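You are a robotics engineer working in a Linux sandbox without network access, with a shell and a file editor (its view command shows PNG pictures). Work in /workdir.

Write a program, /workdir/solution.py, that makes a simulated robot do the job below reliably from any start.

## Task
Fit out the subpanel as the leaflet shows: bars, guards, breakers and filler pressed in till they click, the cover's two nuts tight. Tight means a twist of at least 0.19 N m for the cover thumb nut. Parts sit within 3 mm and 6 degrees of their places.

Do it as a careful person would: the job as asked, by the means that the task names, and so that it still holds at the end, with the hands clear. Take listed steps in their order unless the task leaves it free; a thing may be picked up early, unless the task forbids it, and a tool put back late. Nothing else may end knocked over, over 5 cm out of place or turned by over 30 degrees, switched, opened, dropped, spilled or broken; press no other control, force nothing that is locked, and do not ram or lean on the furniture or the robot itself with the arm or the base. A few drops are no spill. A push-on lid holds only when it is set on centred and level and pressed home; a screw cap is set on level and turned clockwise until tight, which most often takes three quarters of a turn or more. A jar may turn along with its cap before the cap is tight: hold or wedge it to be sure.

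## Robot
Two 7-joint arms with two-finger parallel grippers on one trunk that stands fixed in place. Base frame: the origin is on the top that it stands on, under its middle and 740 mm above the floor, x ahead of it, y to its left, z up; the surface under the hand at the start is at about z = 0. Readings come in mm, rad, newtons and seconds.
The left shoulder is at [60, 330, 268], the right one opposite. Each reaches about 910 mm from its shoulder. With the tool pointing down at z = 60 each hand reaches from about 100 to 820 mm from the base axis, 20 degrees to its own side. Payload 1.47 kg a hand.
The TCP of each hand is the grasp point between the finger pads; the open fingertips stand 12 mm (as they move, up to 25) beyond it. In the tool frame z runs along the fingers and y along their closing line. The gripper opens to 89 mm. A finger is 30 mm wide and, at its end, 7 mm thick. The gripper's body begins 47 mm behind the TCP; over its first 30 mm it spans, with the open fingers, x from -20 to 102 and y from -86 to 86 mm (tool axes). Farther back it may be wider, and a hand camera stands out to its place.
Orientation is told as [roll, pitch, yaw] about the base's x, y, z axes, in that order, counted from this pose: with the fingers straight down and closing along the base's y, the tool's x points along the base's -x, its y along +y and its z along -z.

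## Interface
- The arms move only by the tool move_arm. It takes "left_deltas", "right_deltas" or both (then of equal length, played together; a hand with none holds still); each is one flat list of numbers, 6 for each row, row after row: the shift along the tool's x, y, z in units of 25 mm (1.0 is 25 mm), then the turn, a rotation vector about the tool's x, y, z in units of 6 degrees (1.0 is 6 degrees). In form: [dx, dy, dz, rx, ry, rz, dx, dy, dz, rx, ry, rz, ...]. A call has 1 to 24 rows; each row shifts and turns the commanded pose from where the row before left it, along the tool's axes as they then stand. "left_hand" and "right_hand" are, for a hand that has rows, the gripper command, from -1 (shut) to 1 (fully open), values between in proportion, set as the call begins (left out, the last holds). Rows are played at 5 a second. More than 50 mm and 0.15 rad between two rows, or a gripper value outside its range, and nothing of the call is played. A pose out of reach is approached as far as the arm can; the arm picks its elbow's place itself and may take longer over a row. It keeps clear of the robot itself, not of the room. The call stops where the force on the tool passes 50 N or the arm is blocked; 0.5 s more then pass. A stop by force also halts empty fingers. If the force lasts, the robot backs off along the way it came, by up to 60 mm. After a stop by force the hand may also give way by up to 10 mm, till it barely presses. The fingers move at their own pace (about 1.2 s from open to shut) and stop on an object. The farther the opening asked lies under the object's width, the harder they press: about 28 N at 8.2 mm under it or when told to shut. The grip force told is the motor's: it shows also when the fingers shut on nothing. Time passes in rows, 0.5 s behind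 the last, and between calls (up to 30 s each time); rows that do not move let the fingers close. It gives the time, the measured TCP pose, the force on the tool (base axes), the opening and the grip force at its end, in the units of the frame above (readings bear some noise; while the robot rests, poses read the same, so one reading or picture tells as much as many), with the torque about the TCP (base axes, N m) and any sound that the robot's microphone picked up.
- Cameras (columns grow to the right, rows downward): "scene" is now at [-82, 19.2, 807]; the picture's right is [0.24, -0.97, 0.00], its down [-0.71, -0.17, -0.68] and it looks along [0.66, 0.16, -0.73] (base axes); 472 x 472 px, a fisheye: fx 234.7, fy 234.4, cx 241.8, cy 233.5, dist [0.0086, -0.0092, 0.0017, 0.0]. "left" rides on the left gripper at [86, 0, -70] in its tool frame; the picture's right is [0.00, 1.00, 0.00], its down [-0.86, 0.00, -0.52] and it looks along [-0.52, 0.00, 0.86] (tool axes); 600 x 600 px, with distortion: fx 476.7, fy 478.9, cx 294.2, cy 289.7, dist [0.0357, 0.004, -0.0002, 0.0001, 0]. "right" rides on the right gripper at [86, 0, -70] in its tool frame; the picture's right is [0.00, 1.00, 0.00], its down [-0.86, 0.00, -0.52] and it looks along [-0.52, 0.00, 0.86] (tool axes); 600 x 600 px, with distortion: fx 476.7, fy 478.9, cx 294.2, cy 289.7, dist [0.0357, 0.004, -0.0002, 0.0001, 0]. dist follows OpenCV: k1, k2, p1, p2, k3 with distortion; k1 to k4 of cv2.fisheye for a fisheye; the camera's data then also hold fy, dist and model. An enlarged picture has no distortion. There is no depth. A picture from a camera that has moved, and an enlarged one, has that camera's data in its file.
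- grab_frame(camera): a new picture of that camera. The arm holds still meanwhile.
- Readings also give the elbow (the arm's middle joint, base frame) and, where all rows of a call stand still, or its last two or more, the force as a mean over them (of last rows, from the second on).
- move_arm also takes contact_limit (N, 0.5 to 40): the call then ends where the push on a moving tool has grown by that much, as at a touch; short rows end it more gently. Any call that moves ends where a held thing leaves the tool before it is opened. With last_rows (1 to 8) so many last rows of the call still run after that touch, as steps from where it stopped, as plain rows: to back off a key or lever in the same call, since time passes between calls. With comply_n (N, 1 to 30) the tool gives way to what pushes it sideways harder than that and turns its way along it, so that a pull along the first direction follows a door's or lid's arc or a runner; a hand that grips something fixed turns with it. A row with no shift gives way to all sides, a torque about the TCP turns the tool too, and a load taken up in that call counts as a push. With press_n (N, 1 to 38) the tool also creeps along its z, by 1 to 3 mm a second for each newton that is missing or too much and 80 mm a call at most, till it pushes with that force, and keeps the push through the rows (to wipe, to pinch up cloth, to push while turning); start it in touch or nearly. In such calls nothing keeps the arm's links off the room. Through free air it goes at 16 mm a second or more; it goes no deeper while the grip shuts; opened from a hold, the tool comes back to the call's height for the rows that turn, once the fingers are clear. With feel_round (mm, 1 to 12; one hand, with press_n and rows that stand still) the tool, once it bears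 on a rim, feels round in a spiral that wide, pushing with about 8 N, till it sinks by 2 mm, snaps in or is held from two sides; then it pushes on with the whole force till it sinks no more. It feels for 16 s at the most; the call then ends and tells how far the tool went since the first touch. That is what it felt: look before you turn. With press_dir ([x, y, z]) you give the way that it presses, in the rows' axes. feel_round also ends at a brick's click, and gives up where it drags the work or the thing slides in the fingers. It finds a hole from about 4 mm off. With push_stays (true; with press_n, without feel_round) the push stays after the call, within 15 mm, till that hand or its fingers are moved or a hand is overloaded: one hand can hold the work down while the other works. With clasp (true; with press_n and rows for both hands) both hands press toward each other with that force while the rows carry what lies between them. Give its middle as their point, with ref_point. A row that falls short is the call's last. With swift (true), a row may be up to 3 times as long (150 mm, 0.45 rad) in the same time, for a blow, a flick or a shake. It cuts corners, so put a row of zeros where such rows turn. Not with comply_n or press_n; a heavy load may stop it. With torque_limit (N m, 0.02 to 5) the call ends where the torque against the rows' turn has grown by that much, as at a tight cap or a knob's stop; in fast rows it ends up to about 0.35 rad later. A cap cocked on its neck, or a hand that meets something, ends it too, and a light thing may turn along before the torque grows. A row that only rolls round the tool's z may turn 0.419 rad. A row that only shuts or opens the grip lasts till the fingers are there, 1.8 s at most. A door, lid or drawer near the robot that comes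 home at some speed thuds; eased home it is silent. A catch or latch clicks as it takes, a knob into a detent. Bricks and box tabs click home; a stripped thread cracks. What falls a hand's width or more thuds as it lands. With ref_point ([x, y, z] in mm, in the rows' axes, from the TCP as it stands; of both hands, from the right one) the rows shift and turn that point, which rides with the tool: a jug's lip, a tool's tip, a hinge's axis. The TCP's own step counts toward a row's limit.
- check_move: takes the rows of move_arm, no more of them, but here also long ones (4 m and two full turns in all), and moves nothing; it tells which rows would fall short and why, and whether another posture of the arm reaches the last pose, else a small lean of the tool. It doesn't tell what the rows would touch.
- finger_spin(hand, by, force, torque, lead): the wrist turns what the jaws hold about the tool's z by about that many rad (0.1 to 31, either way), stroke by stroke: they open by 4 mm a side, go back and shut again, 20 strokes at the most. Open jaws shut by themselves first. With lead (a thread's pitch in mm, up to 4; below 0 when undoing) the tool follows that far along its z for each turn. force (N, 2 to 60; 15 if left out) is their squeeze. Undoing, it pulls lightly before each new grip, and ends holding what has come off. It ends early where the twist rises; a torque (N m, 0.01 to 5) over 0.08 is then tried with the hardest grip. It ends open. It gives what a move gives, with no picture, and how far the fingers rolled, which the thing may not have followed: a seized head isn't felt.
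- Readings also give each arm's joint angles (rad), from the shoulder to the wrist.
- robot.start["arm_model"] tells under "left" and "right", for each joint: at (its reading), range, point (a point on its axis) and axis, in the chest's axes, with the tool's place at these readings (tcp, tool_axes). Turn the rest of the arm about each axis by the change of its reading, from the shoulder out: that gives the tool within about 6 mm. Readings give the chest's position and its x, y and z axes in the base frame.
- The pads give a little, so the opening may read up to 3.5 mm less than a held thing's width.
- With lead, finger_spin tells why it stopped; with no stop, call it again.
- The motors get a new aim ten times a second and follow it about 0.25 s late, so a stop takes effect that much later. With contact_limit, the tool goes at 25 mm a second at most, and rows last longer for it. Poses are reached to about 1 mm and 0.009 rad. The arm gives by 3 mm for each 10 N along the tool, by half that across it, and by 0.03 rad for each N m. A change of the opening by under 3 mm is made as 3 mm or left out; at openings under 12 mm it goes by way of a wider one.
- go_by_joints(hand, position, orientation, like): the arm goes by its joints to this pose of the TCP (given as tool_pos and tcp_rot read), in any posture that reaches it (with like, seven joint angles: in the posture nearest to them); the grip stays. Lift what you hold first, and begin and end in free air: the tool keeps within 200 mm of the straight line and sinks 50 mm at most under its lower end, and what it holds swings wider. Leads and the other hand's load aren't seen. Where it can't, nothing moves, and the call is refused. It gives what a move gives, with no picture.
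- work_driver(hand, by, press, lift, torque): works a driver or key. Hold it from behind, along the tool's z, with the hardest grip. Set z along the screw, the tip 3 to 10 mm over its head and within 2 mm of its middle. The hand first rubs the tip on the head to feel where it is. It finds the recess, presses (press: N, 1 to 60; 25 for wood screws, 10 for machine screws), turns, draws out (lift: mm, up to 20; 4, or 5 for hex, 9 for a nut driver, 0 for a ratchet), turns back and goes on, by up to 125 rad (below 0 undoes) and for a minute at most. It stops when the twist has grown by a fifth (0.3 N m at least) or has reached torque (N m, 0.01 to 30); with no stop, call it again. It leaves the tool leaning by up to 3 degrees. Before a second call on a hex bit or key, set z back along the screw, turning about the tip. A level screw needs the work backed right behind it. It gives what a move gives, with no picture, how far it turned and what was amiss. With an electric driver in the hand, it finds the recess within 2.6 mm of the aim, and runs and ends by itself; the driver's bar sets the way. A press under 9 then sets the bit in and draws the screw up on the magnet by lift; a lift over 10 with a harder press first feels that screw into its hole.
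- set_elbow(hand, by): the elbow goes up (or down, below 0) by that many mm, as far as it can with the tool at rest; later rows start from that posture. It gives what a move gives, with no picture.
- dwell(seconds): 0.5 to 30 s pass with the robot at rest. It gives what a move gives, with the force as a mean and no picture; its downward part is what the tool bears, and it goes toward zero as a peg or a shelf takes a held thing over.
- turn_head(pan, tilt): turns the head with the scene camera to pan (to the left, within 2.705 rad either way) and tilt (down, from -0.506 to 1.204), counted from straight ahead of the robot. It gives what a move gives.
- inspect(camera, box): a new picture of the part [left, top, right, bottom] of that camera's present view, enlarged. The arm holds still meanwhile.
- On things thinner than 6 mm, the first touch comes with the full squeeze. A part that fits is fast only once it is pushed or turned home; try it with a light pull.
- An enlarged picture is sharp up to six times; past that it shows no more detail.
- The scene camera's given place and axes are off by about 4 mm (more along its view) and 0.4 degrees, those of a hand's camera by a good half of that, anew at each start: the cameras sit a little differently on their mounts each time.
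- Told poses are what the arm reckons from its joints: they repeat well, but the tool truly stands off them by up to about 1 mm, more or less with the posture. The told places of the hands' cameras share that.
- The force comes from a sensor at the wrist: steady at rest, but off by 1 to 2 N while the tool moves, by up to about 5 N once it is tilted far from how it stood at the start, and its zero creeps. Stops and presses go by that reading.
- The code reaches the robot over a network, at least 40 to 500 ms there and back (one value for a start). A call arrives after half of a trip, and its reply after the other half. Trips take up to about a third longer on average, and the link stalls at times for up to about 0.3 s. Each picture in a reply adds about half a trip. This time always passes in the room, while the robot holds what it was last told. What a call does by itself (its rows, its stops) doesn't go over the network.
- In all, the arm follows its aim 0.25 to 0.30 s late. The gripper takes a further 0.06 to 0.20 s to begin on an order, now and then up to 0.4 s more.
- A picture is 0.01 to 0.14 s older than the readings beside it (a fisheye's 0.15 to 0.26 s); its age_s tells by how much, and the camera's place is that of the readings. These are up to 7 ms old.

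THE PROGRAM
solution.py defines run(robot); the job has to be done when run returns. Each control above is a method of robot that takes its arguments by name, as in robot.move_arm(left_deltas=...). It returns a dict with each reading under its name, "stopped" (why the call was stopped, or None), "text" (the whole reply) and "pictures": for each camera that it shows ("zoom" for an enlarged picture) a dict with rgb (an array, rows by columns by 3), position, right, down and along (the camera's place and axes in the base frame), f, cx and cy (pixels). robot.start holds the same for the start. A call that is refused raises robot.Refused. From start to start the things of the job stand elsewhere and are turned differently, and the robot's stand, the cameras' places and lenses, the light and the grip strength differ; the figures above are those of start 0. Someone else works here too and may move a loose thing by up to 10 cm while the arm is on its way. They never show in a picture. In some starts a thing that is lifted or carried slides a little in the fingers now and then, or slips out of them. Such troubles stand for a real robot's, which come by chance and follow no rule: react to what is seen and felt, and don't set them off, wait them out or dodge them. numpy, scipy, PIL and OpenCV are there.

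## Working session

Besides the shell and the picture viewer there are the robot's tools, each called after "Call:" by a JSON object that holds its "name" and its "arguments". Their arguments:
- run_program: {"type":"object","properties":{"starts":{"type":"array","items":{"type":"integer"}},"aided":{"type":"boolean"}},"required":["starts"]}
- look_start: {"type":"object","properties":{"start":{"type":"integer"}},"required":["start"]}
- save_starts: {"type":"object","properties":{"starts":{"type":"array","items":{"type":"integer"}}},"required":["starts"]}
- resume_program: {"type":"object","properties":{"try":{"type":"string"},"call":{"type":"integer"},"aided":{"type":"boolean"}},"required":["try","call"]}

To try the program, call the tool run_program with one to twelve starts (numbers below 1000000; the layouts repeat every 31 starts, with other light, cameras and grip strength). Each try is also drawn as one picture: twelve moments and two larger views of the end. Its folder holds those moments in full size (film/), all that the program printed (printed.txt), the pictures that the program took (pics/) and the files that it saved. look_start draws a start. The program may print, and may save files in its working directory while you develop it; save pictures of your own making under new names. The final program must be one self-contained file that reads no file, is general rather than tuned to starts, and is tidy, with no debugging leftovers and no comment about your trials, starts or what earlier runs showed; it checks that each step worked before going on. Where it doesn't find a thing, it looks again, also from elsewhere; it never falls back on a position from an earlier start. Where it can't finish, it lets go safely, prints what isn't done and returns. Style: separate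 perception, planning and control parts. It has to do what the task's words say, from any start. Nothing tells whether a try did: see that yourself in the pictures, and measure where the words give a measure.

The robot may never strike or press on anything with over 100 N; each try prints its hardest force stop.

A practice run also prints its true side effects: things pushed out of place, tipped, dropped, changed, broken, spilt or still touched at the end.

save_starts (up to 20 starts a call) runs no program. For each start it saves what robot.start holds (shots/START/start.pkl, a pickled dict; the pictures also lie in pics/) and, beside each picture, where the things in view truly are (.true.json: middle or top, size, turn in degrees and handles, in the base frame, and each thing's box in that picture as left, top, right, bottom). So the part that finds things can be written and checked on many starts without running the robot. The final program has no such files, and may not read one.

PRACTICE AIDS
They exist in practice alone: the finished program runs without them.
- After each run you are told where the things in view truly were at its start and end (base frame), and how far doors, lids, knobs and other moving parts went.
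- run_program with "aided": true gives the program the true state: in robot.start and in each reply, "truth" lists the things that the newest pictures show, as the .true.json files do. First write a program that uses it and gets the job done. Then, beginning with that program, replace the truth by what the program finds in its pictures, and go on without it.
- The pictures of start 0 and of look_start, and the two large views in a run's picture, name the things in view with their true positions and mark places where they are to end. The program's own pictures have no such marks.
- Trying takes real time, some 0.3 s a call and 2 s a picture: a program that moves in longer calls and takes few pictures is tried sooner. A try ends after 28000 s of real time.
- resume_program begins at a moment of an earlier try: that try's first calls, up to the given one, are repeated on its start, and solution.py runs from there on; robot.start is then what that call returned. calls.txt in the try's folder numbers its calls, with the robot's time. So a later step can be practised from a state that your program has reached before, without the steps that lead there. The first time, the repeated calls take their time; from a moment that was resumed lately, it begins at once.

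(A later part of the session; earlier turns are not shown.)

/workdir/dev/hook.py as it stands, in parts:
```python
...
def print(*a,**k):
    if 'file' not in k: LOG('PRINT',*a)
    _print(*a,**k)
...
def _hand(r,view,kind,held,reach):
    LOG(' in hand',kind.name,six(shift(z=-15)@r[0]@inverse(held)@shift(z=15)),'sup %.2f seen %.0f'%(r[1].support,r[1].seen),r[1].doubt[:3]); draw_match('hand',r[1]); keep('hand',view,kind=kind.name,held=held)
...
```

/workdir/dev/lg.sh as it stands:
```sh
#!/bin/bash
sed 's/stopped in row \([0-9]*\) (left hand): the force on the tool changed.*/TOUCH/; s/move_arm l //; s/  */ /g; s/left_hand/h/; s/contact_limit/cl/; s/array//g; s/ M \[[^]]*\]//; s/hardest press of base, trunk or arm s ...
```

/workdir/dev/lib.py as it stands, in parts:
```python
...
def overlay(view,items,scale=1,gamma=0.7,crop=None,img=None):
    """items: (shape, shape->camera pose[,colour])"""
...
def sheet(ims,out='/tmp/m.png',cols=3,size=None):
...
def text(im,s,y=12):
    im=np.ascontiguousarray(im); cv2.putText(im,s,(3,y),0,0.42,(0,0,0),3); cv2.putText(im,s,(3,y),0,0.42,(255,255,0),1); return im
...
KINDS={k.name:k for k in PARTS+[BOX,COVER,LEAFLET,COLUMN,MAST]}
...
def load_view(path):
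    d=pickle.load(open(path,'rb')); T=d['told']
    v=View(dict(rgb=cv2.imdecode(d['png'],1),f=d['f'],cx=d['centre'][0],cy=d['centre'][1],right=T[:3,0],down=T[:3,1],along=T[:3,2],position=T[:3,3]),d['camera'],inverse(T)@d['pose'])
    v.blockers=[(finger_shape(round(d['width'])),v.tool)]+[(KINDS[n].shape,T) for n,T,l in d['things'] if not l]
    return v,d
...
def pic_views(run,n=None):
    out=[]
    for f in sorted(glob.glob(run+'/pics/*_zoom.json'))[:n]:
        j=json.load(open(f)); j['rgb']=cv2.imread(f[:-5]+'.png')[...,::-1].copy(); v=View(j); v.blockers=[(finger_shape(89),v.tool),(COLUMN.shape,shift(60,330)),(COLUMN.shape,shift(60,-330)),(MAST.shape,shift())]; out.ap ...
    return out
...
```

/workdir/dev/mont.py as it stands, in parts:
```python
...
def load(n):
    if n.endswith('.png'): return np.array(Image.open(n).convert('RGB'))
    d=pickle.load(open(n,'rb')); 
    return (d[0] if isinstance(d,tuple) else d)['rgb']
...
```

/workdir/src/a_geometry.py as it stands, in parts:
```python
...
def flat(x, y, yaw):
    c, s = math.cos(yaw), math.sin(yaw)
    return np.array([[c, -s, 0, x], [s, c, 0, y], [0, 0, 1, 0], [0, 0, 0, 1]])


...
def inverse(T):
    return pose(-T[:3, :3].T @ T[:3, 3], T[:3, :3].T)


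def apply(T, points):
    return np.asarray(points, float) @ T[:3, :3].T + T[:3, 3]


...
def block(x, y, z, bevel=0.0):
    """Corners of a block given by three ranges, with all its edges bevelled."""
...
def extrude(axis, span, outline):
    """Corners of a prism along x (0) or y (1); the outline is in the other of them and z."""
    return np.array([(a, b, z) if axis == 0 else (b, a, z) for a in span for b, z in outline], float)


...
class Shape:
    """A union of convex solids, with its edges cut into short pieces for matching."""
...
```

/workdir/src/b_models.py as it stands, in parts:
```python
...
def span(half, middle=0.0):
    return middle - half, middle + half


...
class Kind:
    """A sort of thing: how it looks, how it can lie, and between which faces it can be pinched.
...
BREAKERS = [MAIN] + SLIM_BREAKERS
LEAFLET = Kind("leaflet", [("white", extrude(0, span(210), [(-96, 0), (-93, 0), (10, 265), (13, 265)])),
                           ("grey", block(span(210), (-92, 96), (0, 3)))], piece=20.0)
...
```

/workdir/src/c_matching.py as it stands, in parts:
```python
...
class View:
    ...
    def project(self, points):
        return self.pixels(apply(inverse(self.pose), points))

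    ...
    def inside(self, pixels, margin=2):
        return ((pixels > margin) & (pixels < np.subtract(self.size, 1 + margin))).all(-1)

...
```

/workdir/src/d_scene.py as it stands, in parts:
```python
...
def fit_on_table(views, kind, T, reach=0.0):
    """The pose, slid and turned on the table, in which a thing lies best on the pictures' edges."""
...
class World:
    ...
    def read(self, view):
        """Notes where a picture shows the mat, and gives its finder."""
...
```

View /tmp/m.png

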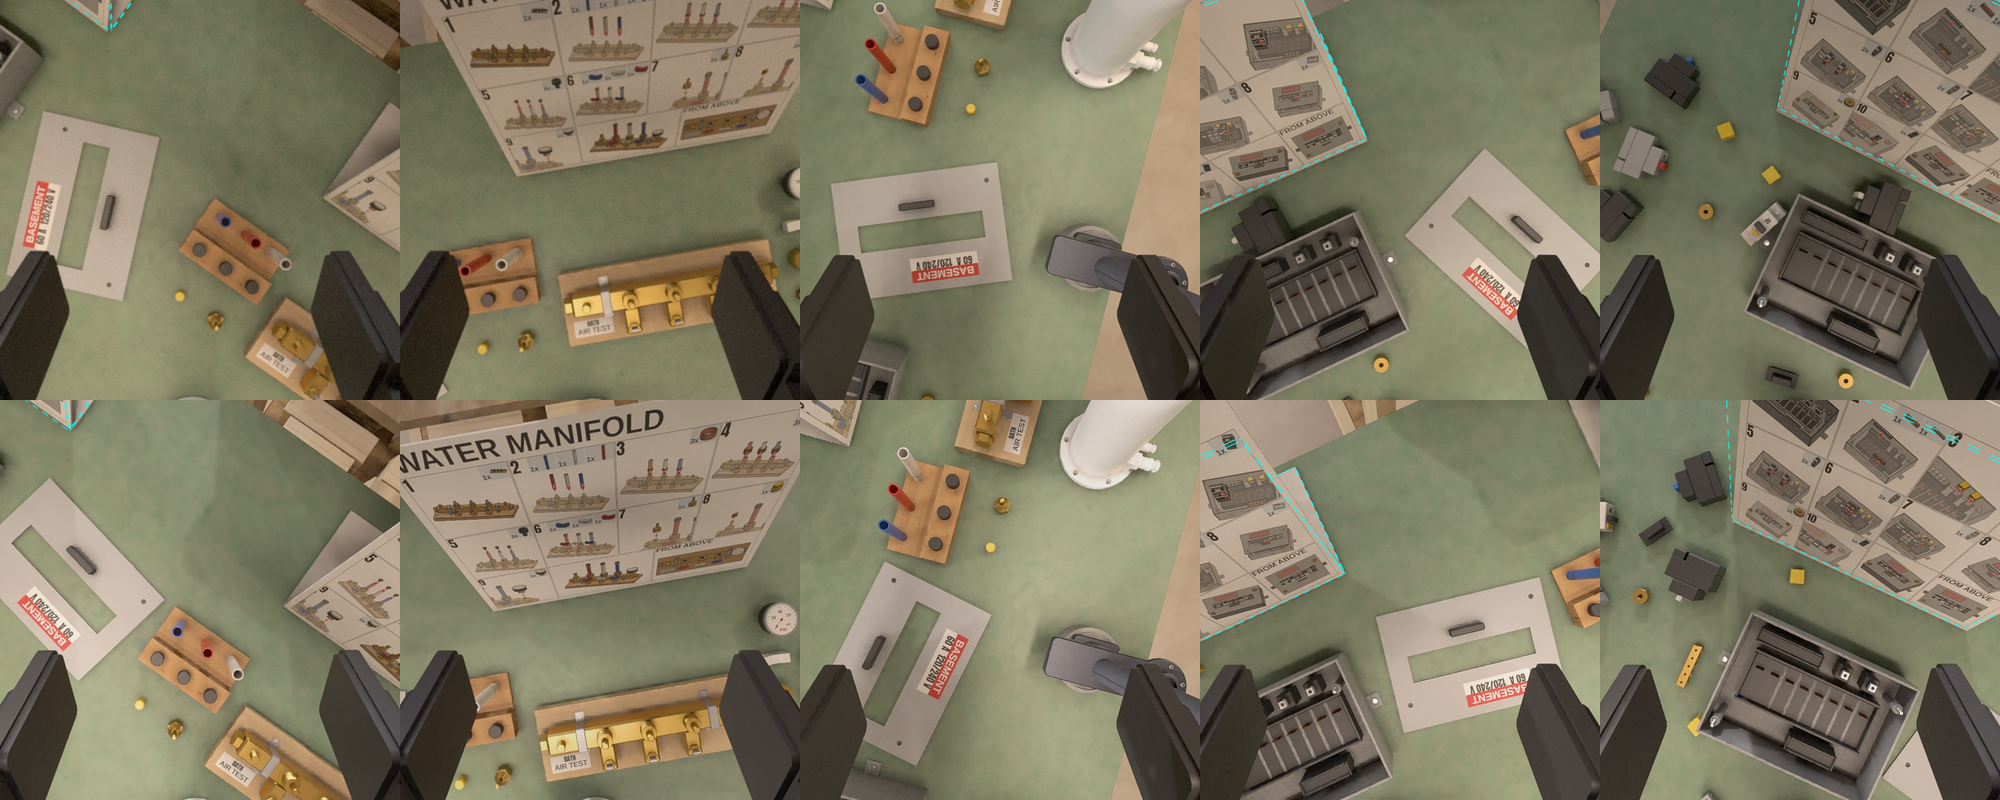

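```bash
cd /workdir; export OMP_NUM_THREADS=1 OPENBLAS_NUM_THREADS=1; python3 - <<'E'
import sys; sys.path.insert(0,'dev')
from lib import *
ims=[]
for s,(x,y) in ((45,(634,180)),(46,(584,430)),(48,(634,-120)),(51,(634,280)),(56,(634,380)),(71,(634,380)),(72,(634,380))):
    T=flat(x,y,-math.pi/2); n=0
    for f in sorted(glob.glob('runs/034_start%d/k*_hand.pkl'%s)):
        v,d=load_view(f)
        for sx in (-210,210):
            P=apply(T,[(sx,-10,265),(sx,-60,130)]); px=v.project(P)
            if v.inside(px,40).all() and apply(inverse(v.pose),P)[:,2].min()>100 and n<2:
                n+=1
                items=[(Shape([extrude(0, span(210), [(-96, 0), (-93, 0), (t-3, 265), (t, 265)])],20),inverse(v.pose)@T,c) for t,c in ((13,(0,255,255)),(-15,(255,0,255)))]
                ims.append(overlay(v,items))
print(len(ims)); sheet(ims[:8],cols=4,size=500)
E
```

```text
0Traceback (most recent call last):
    fh = fp.fileno()
         ^^^^^^^^^
AttributeError: '_idat' object has no attribute 'fileno'

During handling of the above exception, another exception occurred:

Traceback (most recent call last):
  File "<stdin>", line 14, in <module>
  File "/workdir/dev/lib.py", line 32, in sheet
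    W.save(out)
    ~~~~~~^^^^^
ValueError: cannot write empty image
```

View /tmp/m.png

```bash
cd /workdir; export OMP_NUM_THREADS=1 OPENBLAS_NUM_THREADS=1; python3 - <<'E'
import sys; sys.path.insert(0,'dev')
from lib import *
ims=[]
for s,(x,y) in ((45,(634,180)),(46,(584,430)),(48,(634,-120)),(51,(634,280)),(56,(634,380)),(71,(634,380)),(72,(634,380))):
    T=flat(x,y,-math.pi/2); n=0
    for v in pic_views('runs/034_start%d'%s):
        for sx in (-210,210):
            P=apply(T,[(sx,-10,265),(sx,-60,130)]); px=v.project(P)
            if v.f<480 and v.inside(px,20).all() and apply(inverse(v.pose),P)[:,2].min()>100 and n<1:
                n+=1
                items=[(Shape([extrude(0, span(210), [(-96, 0), (-93, 0), (t-3, 265), (t, 265)])],20),inverse(v.pose)@T,c) for t,c in ((13,(0,255,255)),(-15,(255,0,255)))]
                ims.append(overlay(v,items))
print(len(ims)); sheet(ims[:6],cols=3,size=600)
E
```

```text
0Traceback (most recent call last):
    fh = fp.fileno()
         ^^^^^^^^^
AttributeError: '_idat' object has no attribute 'fileno'

During handling of the above exception, another exception occurred:

Traceback (most recent call last):
  File "<stdin>", line 13, in <module>
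  File "/workdir/dev/lib.py", line 32, in sheet
    W.save(out)
    ~~~~~~^^^^^
ValueError: cannot write empty image
```

View /tmp/m.png

```bash
cd /workdir; export OMP_NUM_THREADS=1 OPENBLAS_NUM_THREADS=1; python3 - <<'E'
import sys; sys.path.insert(0,'dev')
from lib import *
ims=[]
for s,(x,y) in ((45,(634,180)),(48,(634,-120)),(51,(634,280))):
    T=flat(x,y,-math.pi/2)
    j=json.load(open(f'shots/{s}/pics/000_scene.json')); im=cv2.resize(cv2.imread(f'shots/{s}/pics/000_scene.png')[...,::-1].copy(),None,fx=4,fy=4,interpolation=cv2.INTER_CUBIC)
    R=np.array([j['right'],j['down'],j['along']]); K=np.array([[j['f'],0,j['cx']],[0,j['fy'],j['cy']],[0,0,1]])
    def pr(P): return (cv2.fisheye.projectPoints(((P-j['position'])@R.T)[None],np.zeros(3),np.zeros(3),K,np.array(j['dist']))[0][0]+.5)*4
    for t,c in ((13,(0,255,255)),(-15,(255,0,255))):
        C=apply(T,[(-210,-96,0),(210,-96,0),(210,t,265),(-210,t,265)])
        for k in range(4):
            for p in pr(np.linspace(C[k-1],C[k],25)): cv2.circle(im,tuple(p.astype(int)),2,c,-1)
    c=pr(apply(T,[(0,-40,130)]))[0].astype(int); ims.append(im[max(0,c[1]-350):c[1]+350,max(0,c[0]-350):c[0]+350])
sheet(ims,cols=3,size=640)
E
```

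```text
(no output)
```

View /tmp/m.png

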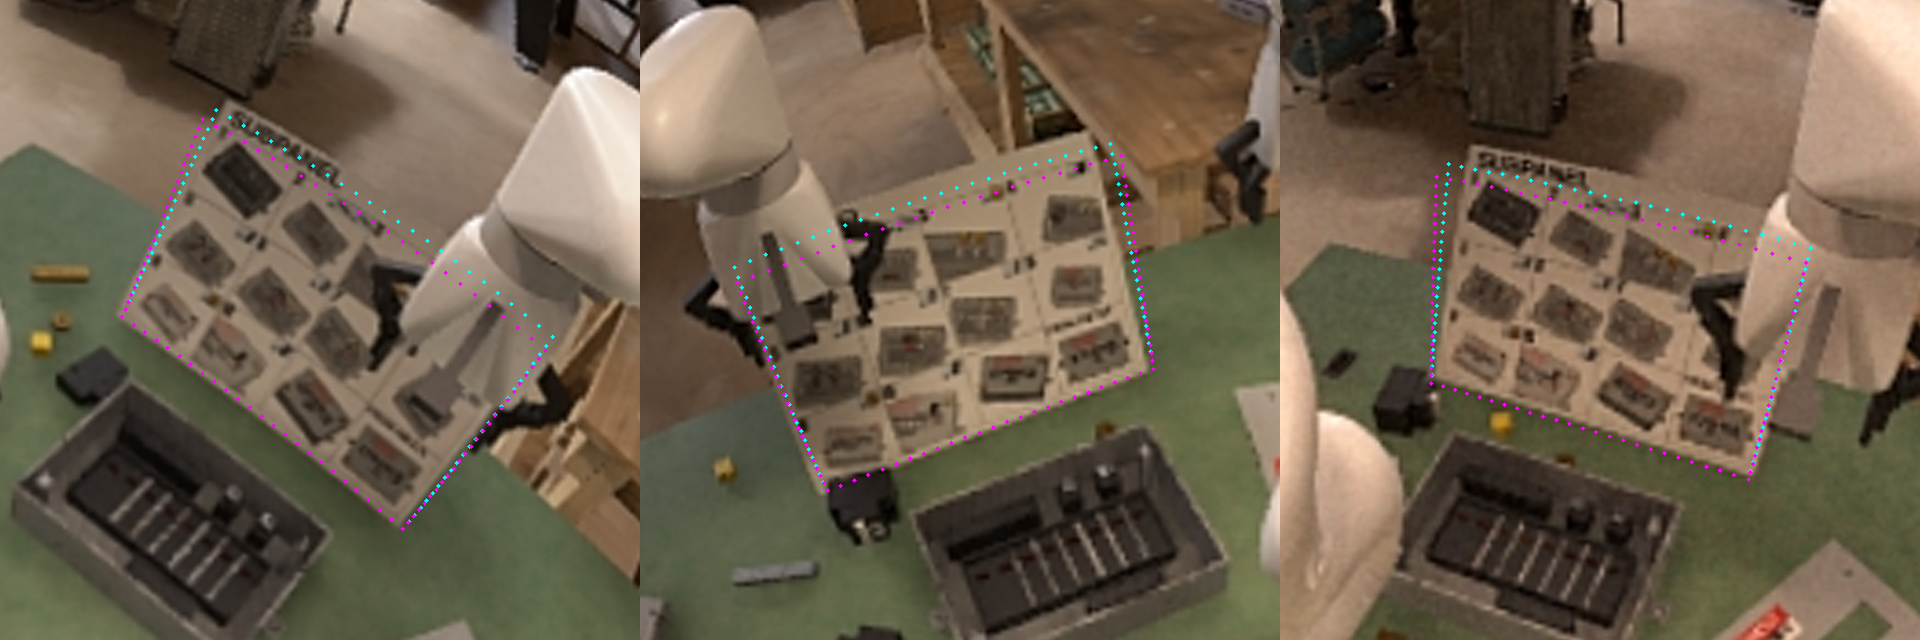

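```bash
cd /workdir; ls runs/034_start63/film; dev/lg.sh 034_start63 | sed -n '/^\[742 /,$p' | cut -c1-200 | head -40; sed -n '795,812p' runs/034_start63/calls.txt | tr '\n' ';'; ls runs/034_start63/pics | tail -5; grep -n "^\[808" runs/034_start63/log.txt | cut -c1-400; python3 - <<'E'
import cv2,numpy as np,glob
fs=sorted(glob.glob('/workdir/runs/034_start63/film/*'))[-3:]
cv2.imwrite('/tmp/m.png',np.hstack([cv2.imread(f) for f in fs]))
E
```

```text
00_0s.png
01_47s.png
02_105s.png
03_163s.png
04_261s.png
05_362s.png
06_566s.png
07_778s.png
08_964s.png
09_1185s.png
10_1536s.png
11_1741s.png
[742 1407s 5013] reviewed [259.3 475.3 131. ] [('filler', 0, ([141.2 , 390.66, 9. ]))] [('subpanel cover', [330.0, 360.0, 77.0], 0), ('neutral bar', [396.0, 420.0, 44.0], 0), ('ground bar', [264.0, 32
[742 1407s 5013] STEP near nut
[757 1440s 5106] identify -0.79 main breaker rest 1 [ 39.21 537.08]
[758 1440s 5117] identify -0.47 ground fault breaker rest 4 [-40.35 391.91]
[769 1468s 5189] identify None [519.46 581.74]
[770 1468s 5192] identify -0.49 nut rest 1 [519.47 563.72]
[771 1468s 5195] identify None [519.48 545.71]
[772 1468s 5198] identify None [519.48 528.45]
[776 1476s 5218] identify 0.24 neutral bar rest 3 [516.39 578.33]
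[803 1534s 5370] MISS [-1.91 -0.56 1.34] F [-0.9 -0.7 0.4] 
[806 1536s 5378] identify None [517.48 456.12]
[807 1536s 5381] identify None [517.56 434.96]
[808 1541s 5393] go_by_joints l {} p [564.5 274.3 267.4] F [ 2.4 3.6 12.7] w 89.9 
[808 1541s 5393] MISS [ 1.13 -0.34 12.11] F [ 2.4 3.6 12.7] clock: 1541.0 | left_tool_pos: [564.5, 274.3, 267.4] | left_tcp_rot: [0.175, 0.014, -1.771] | left_ft_force: [2.4, 3.6, 12.7] | left_torque:
[811 1544s 5407] identify -0.36 ground fault breaker rest 1 [474.25 402.15]
[812 1544s 5417] identify -0.39 ground fault breaker rest 0 [472.63 286.43]
[813 1544s 5427] identify -0.42 main breaker rest 1 [438.07 216.31]
[814 1544s 5437] identify -0.33 main breaker rest 1 [429.11 195.56]
[817 1559s 5462] identify -0.15 ground fault breaker rest 4 [472.01 390.95]
[818 1559s 5474] identify -0.16 filler rest 2 [481.28 292.04]
[819 1559s 5486] identify -0.15 filler rest 0 [489.79 210.89]
[820 1559s 5496] identify -0.25 neutral bar rest 0 [462.17 179.96]
[821 1559s 5507] identify -0.39 filler rest 2 [435.12 324.9 ]
[822 1559s 5517] identify -0.31 filler rest 0 [434.23 263.03]
[825 1579s 5542] identify -0.45 main breaker rest 2 [471.58 334.45]
[826 1579s 5553] identify -0.23 filler rest 0 [468.48 233.7 ]
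[827 1579s 5562] identify -0.34 filler rest 1 [496.45 413.16]
[828 1579s 5573] identify -0.37 main breaker rest 2 [448.36 413.16]
[829 1579s 5584] identify -0.80 ground fault breaker rest 1 [638.71 1.05]
[830 1579s 5596] identify -0.60 main breaker rest 1 [643.78 117.1 ]
[833 1600s 5620] identify -0.40 ground fault breaker rest 1 [605.24 31.1 ]
[834 1600s 5630] identify -0.35 filler rest 2 [608.2 136.81]
[835 1600s 5641] identify -0.30 filler rest 2 [611.26 59.06]
[836 1600s 5651] identify -0.17 neutral bar rest 3 [611.99 110.41]
[837 1600s 5663] identify -0.11 neutral bar rest 3 [612.76 78.7 ]
[838 1600s 5676] identify -0.22 neutral bar rest 1 [429.84 -5.2 ]
[839 1622s 5695] go_by_joints l {} p [448.2 300.5 279.8] F [-1.9 -4.5 8.4] w 89.9 
[839 1622s 5695] MISS [-1.09 -1.09 4.18] F [-1.9 -4.5 8.4] 
[841 1622s 5700] {} p [448.9 300.4 279.9] F [-3.4 -5.8 15.7] w 89.9 
[841 1622s 5700] MISS [-0.39 -1.19 4.28] F [-3.4 -5.8 15.7] 
795 1544.0 s go_by_joints;796 1544.0 s inspect;797 1544.4 s inspect;798 1547.2 s inspect;799 1550.3 s inspect;800 1553.2 s inspect;801 1558.9 s go_by_joints;802 1559.0 s inspect;803 1559.3 s inspect;804 1562.2 s inspect;805 1565.1 s inspect;806 1567.6 s inspect;807 1570.4 s inspect;808 1573.0 s inspect;809 1579.3 s go_by_joints;810 1579.4 s inspect;811 1579.7 s inspect;812 1582.6 s inspect;939_zoom.png
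940_zoom.json
940_zoom.png
941_zoom.json
941_zoom.png
482:[808 1541s 5393]    go_by_joints l {} p [564.5 274.3 267.4] F [ 2.4  3.6 12.7] M [-0.22 -0.6   0.24] w 89.9  
483:[808 1541s 5393]   MISS [ 1.13 -0.34 12.11] F [ 2.4  3.6 12.7] clock: 1541.0 | left_tool_pos: [564.5, 274.3, 267.4] | left_tcp_rot: [0.175, 0.014, -1.771] | left_ft_force: [2.4, 3.6, 12.7] | left_torque: [-0.22, -0.6, 0.24] | left_width: 89.9 | left_grip_force: 2.9 | left_joint angles: [-0.051, -0.026, 0.159, 2.007, 0.007, 0.986, 1.473] | left_elbow: [104.0, 324.0, 562.0] | righ
```

View /tmp/m.png

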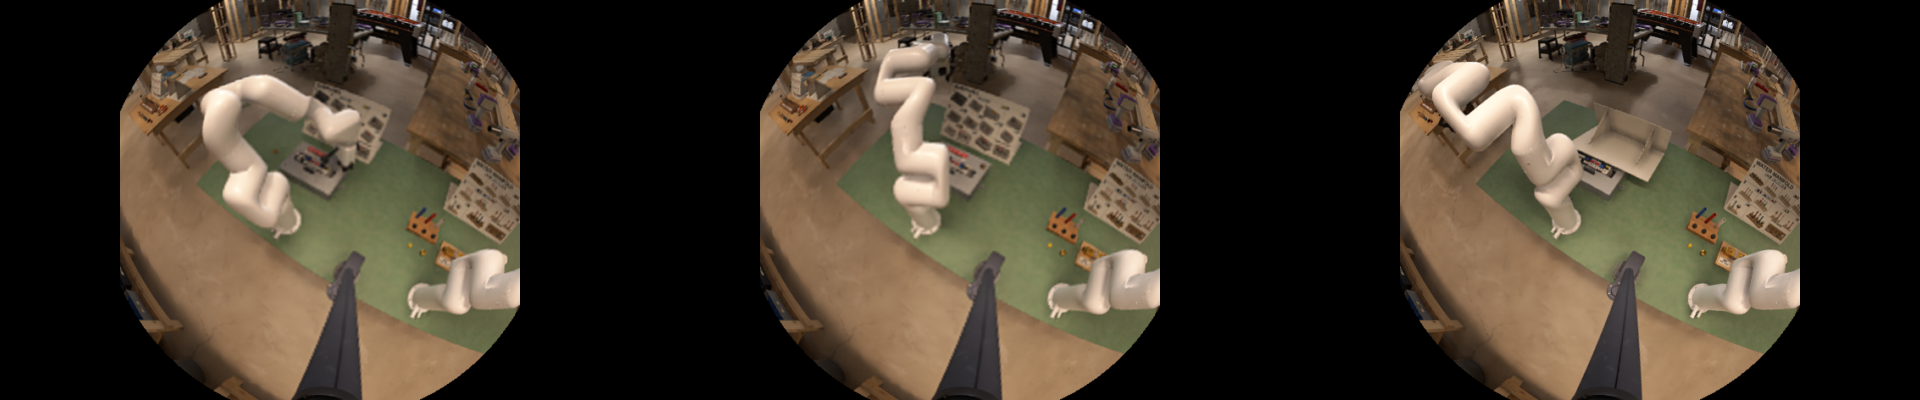

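```bash
cd /workdir; export OMP_NUM_THREADS=1 OPENBLAS_NUM_THREADS=1; python3 - <<'E'
import sys; sys.path.insert(0,'dev')
from lib import *
ims=[]
for s,(x,y) in ((45,(634,180)),(48,(634,-120)),(51,(634,280))):
    T=flat(x,y,-math.pi/2)
    j=json.load(open(f'shots/{s}/pics/000_scene.json')); im=cv2.resize(cv2.imread(f'shots/{s}/pics/000_scene.png')[...,::-1].copy(),None,fx=4,fy=4,interpolation=cv2.INTER_CUBIC)
    R=np.array([j['right'],j['down'],j['along']]); K=np.array([[j['f'],0,j['cx']],[0,j['fy'],j['cy']],[0,0,1]])
    def pr(P): return (cv2.fisheye.projectPoints(((P-j['position'])@R.T)[None],np.zeros(3),np.zeros(3),K,np.array(j['dist']))[0][0]+.5)*4
    for t,c in ((60,(0,255,255)),(90,(255,0,255))):
        C=apply(T,[(-210,-96,0),(210,-96,0),(210,t,265),(-210,t,265)])
        for k in range(4):
            for p in pr(np.linspace(C[k-1],C[k],25)): cv2.circle(im,tuple(p.astype(int)),2,c,-1)
    c=pr(apply(T,[(0,-40,130)]))[0].astype(int); ims.append(im[max(0,c[1]-350):c[1]+350,max(0,c[0]-350):c[0]+350])
sheet(ims,cols=3,size=500)
# slope by the side edges in the hand cameras
for s,(x,y) in ((45,(634,180)),(46,(584,430)),(48,(634,-120)),(51,(634,280)),(56,(634,380)),(71,(634,380)),(72,(634,380))):
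    T=flat(x,y,-math.pi/2); vs=pic_views('runs/034_start%d'%s,7); out=[]
    for t in range(10,100,10):
        K=Kind("leaflet", [("white", extrude(0, span(210), [(-96, 0), (-93, 0), (t-3, 265), (t, 265)])),("grey", block(span(210), (-92, 96), (0, 3)))], piece=20.0)
        out.append(fit_on_table(vs,K,T,4)[1].support)
    print(s,np.array(out))
E
```

```text
45 [0.48 0.51 0.53 0.51 0.48 0.45 0.44 0.46 0.45]
46 [0.45 0.47 0.46 0.52 0.57 0.59 0.53 0.53 0.5 ]
48 [0.44 0.45 0.48 0.52 0.57 0.54 0.46 0.44 0.43]
51 [0.56 0.59 0.59 0.59 0.6  0.61 0.6  0.58 0.58]
56 [0.56 0.57 0.59 0.61 0.59 0.59 0.61 0.61 0.61]
71 [0.49 0.5  0.52 0.55 0.6  0.64 0.63 0.62 0.61]
72 [0.64 0.66 0.67 0.69 0.68 0.72 0.72 0.67 0.65]
```

View /tmp/m.png

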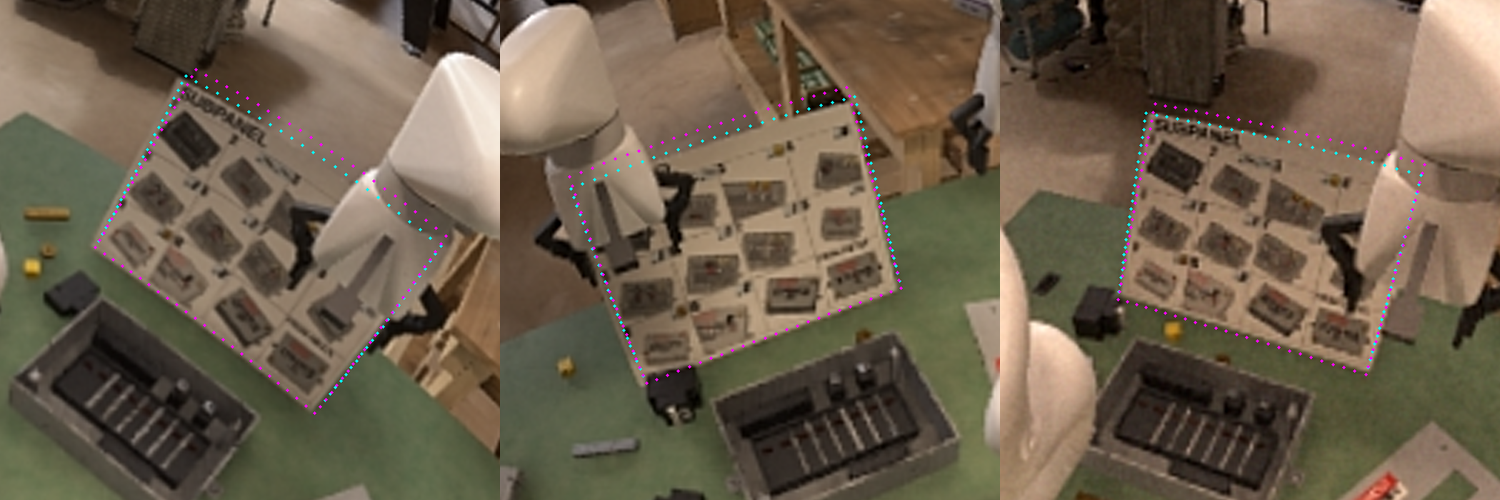

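```bash
cd /workdir; export OMP_NUM_THREADS=1 OPENBLAS_NUM_THREADS=1; cp -r src src_bak5; sed -i 's/\[(-96, 0), (-93, 0), (10, 265), (13, 265)\]/[(-96, 0), (-93, 0), (57, 265), (60, 265)]/' src/b_models.py; grep -h -A6 "FORCED" runs/034_start45/log.txt | cut -c1-700 | head -12; cat > dev/drops.py <<'E'
from lib import *
import re
def drop_sets():
    out=[]
    for run in sorted(glob.glob('/workdir/runs/034_start*')):
        fs=sorted(glob.glob(run+'/k*_drop.pkl')); log=open(run+'/log.txt').read()
        ds=[(int(n),k) for n,k in re.findall(r'\[(\d+) [^\]]*\] FORCED DROP ([a-z ]+?) \[',log)]
        for (n,k),(m,_) in zip(ds,ds[1:]+[(9999,0)]):
            mine=[f for f in fs if n<int(os.path.basename(f)[1:5])<m]
            if mine: out.append((run[-2:]+'_%d'%n,KINDS[k],mine))
    return out
E
python3 - <<'E'
import sys; sys.path.insert(0,'dev')
from drops import *
S=drop_sets(); ims=[]
for tag,k,fs in S:
    v,d=load_view(fs[0]); ims.append(text(overlay(v,[],crop=(40,40,560,560)),tag+' '+k.name))
print([(t,k.name,len(f)) for t,k,f in S])
sheet(ims,cols=5,size=400)
E
```

```text
[118 259s 913] FORCED DROP ground bar [312.76 120.54 121.66]
[128 284s 987] TRUTH [{'name': 'ground bar', 'centre': [309.0, 96.0, 28.0], 'size': [72.0, 13.0, 16.0], 'yaw': 92.0, 'tilt': 0, 'foot_top_z': [20.0, 36.0]}, {'name': 'blue-handled breaker', 'centre': [432.0, 332.0, 12.0], 'size': [24.0, 72.0, 73.0], 'yaw': -75.0, 'tilt': 90, 'foot_top_z': [0.0, 24.0]}]
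[128 284s 987] STEP neutral bar
[130 284s 1024] MOVE neutral bar left from [204.38 638.87   6.5 ] r1 rest 1 lean -0>-0 w 16/30 to [607.32 567.77   6.5 ]
[131 300s 1030]    move_arm l {'left_hand': -0.33} p [357.9 160.8 234.2] F [-0.3 -0.3  0.1] M [ 0.05 -0.05  0.  ] w 29.6  
[135 308s 1053]    move_arm l {'contact_limit': 8} p [204.3 639.   48.5] F [-0.1 -0.2 -0.1] M [ 0.02 -0.01 -0.01] w 29.6  
[136 308s 1055]  pregrasp neutral bar [-0.8   0.38  1.2   0.    0.    0.09] sup 0.79 seen 84
--
[206 443s 1599] FORCED DROP neutral bar [364.24 198.89 145.95]
[216 466s 1676] TRUTH [{'name': 'neutral bar', 'centre': [346.0, 228.0, 37.0], 'size': [100.0, 13.0, 16.0], 'yaw': -16.0, 'tilt': 86, 'foot_top_z': [18.0, 55.0]}, {'name': 'ground bar', 'centre': [309.0, 96.0, 28.0], 'size': [72.0, 13.0, 16.0], 'yaw': 92.0, 'tilt': 0, 'foot_top_z': [20.0, 36.0]}, {'name': 'blue-handled breaker', 'centre': [432.0, 332.0, 12.0], 'size': [24.0, 72.0, 73.0], 'yaw': -75.0, 'tilt': 90, 'foot_top_z': [0.0, 24.0]}]
[216 466s 1676] STEP left guard
[218 466s 1682] MOVE guard left from [431.33 418.72   9.5 ] r0 final lean 0>0 w 22/36 to [396.91 130.4   39.  ]
[('45_118', 'ground bar', 5), ('45_206', 'neutral bar', 5), ('45_231', 'guard', 5), ('46_173', 'neutral bar', 5), ('46_198', 'guard', 5), ('46_223', 'guard', 5), ('47_402', 'guard', 5), ('47_453', 'main breaker', 5), ('47_500', 'blue breaker', 5), ('48_562', 'blue breaker', 5), ('48_608', 'blue breaker', 5), ('49_379', 'blue breaker', 5), ('49_429', 'blue breaker', 5), ('49_474', 'red breaker', 5), ('50_631', 'red breaker', 5), ('50_681', 'red breaker', 5), ('50_734', 'ground fault breaker', 5), ('51_632', 'ground fault breaker', 5), ('56_655', 'cover', 5), ('66_754', 'nut', 5), ('66_783', 'filler', 5), ('71_733', 'filler', 5), ('72_940', 'nut',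 5), ('72_965', 'nut', 5), ('72_991', 'filler', 4)]
```

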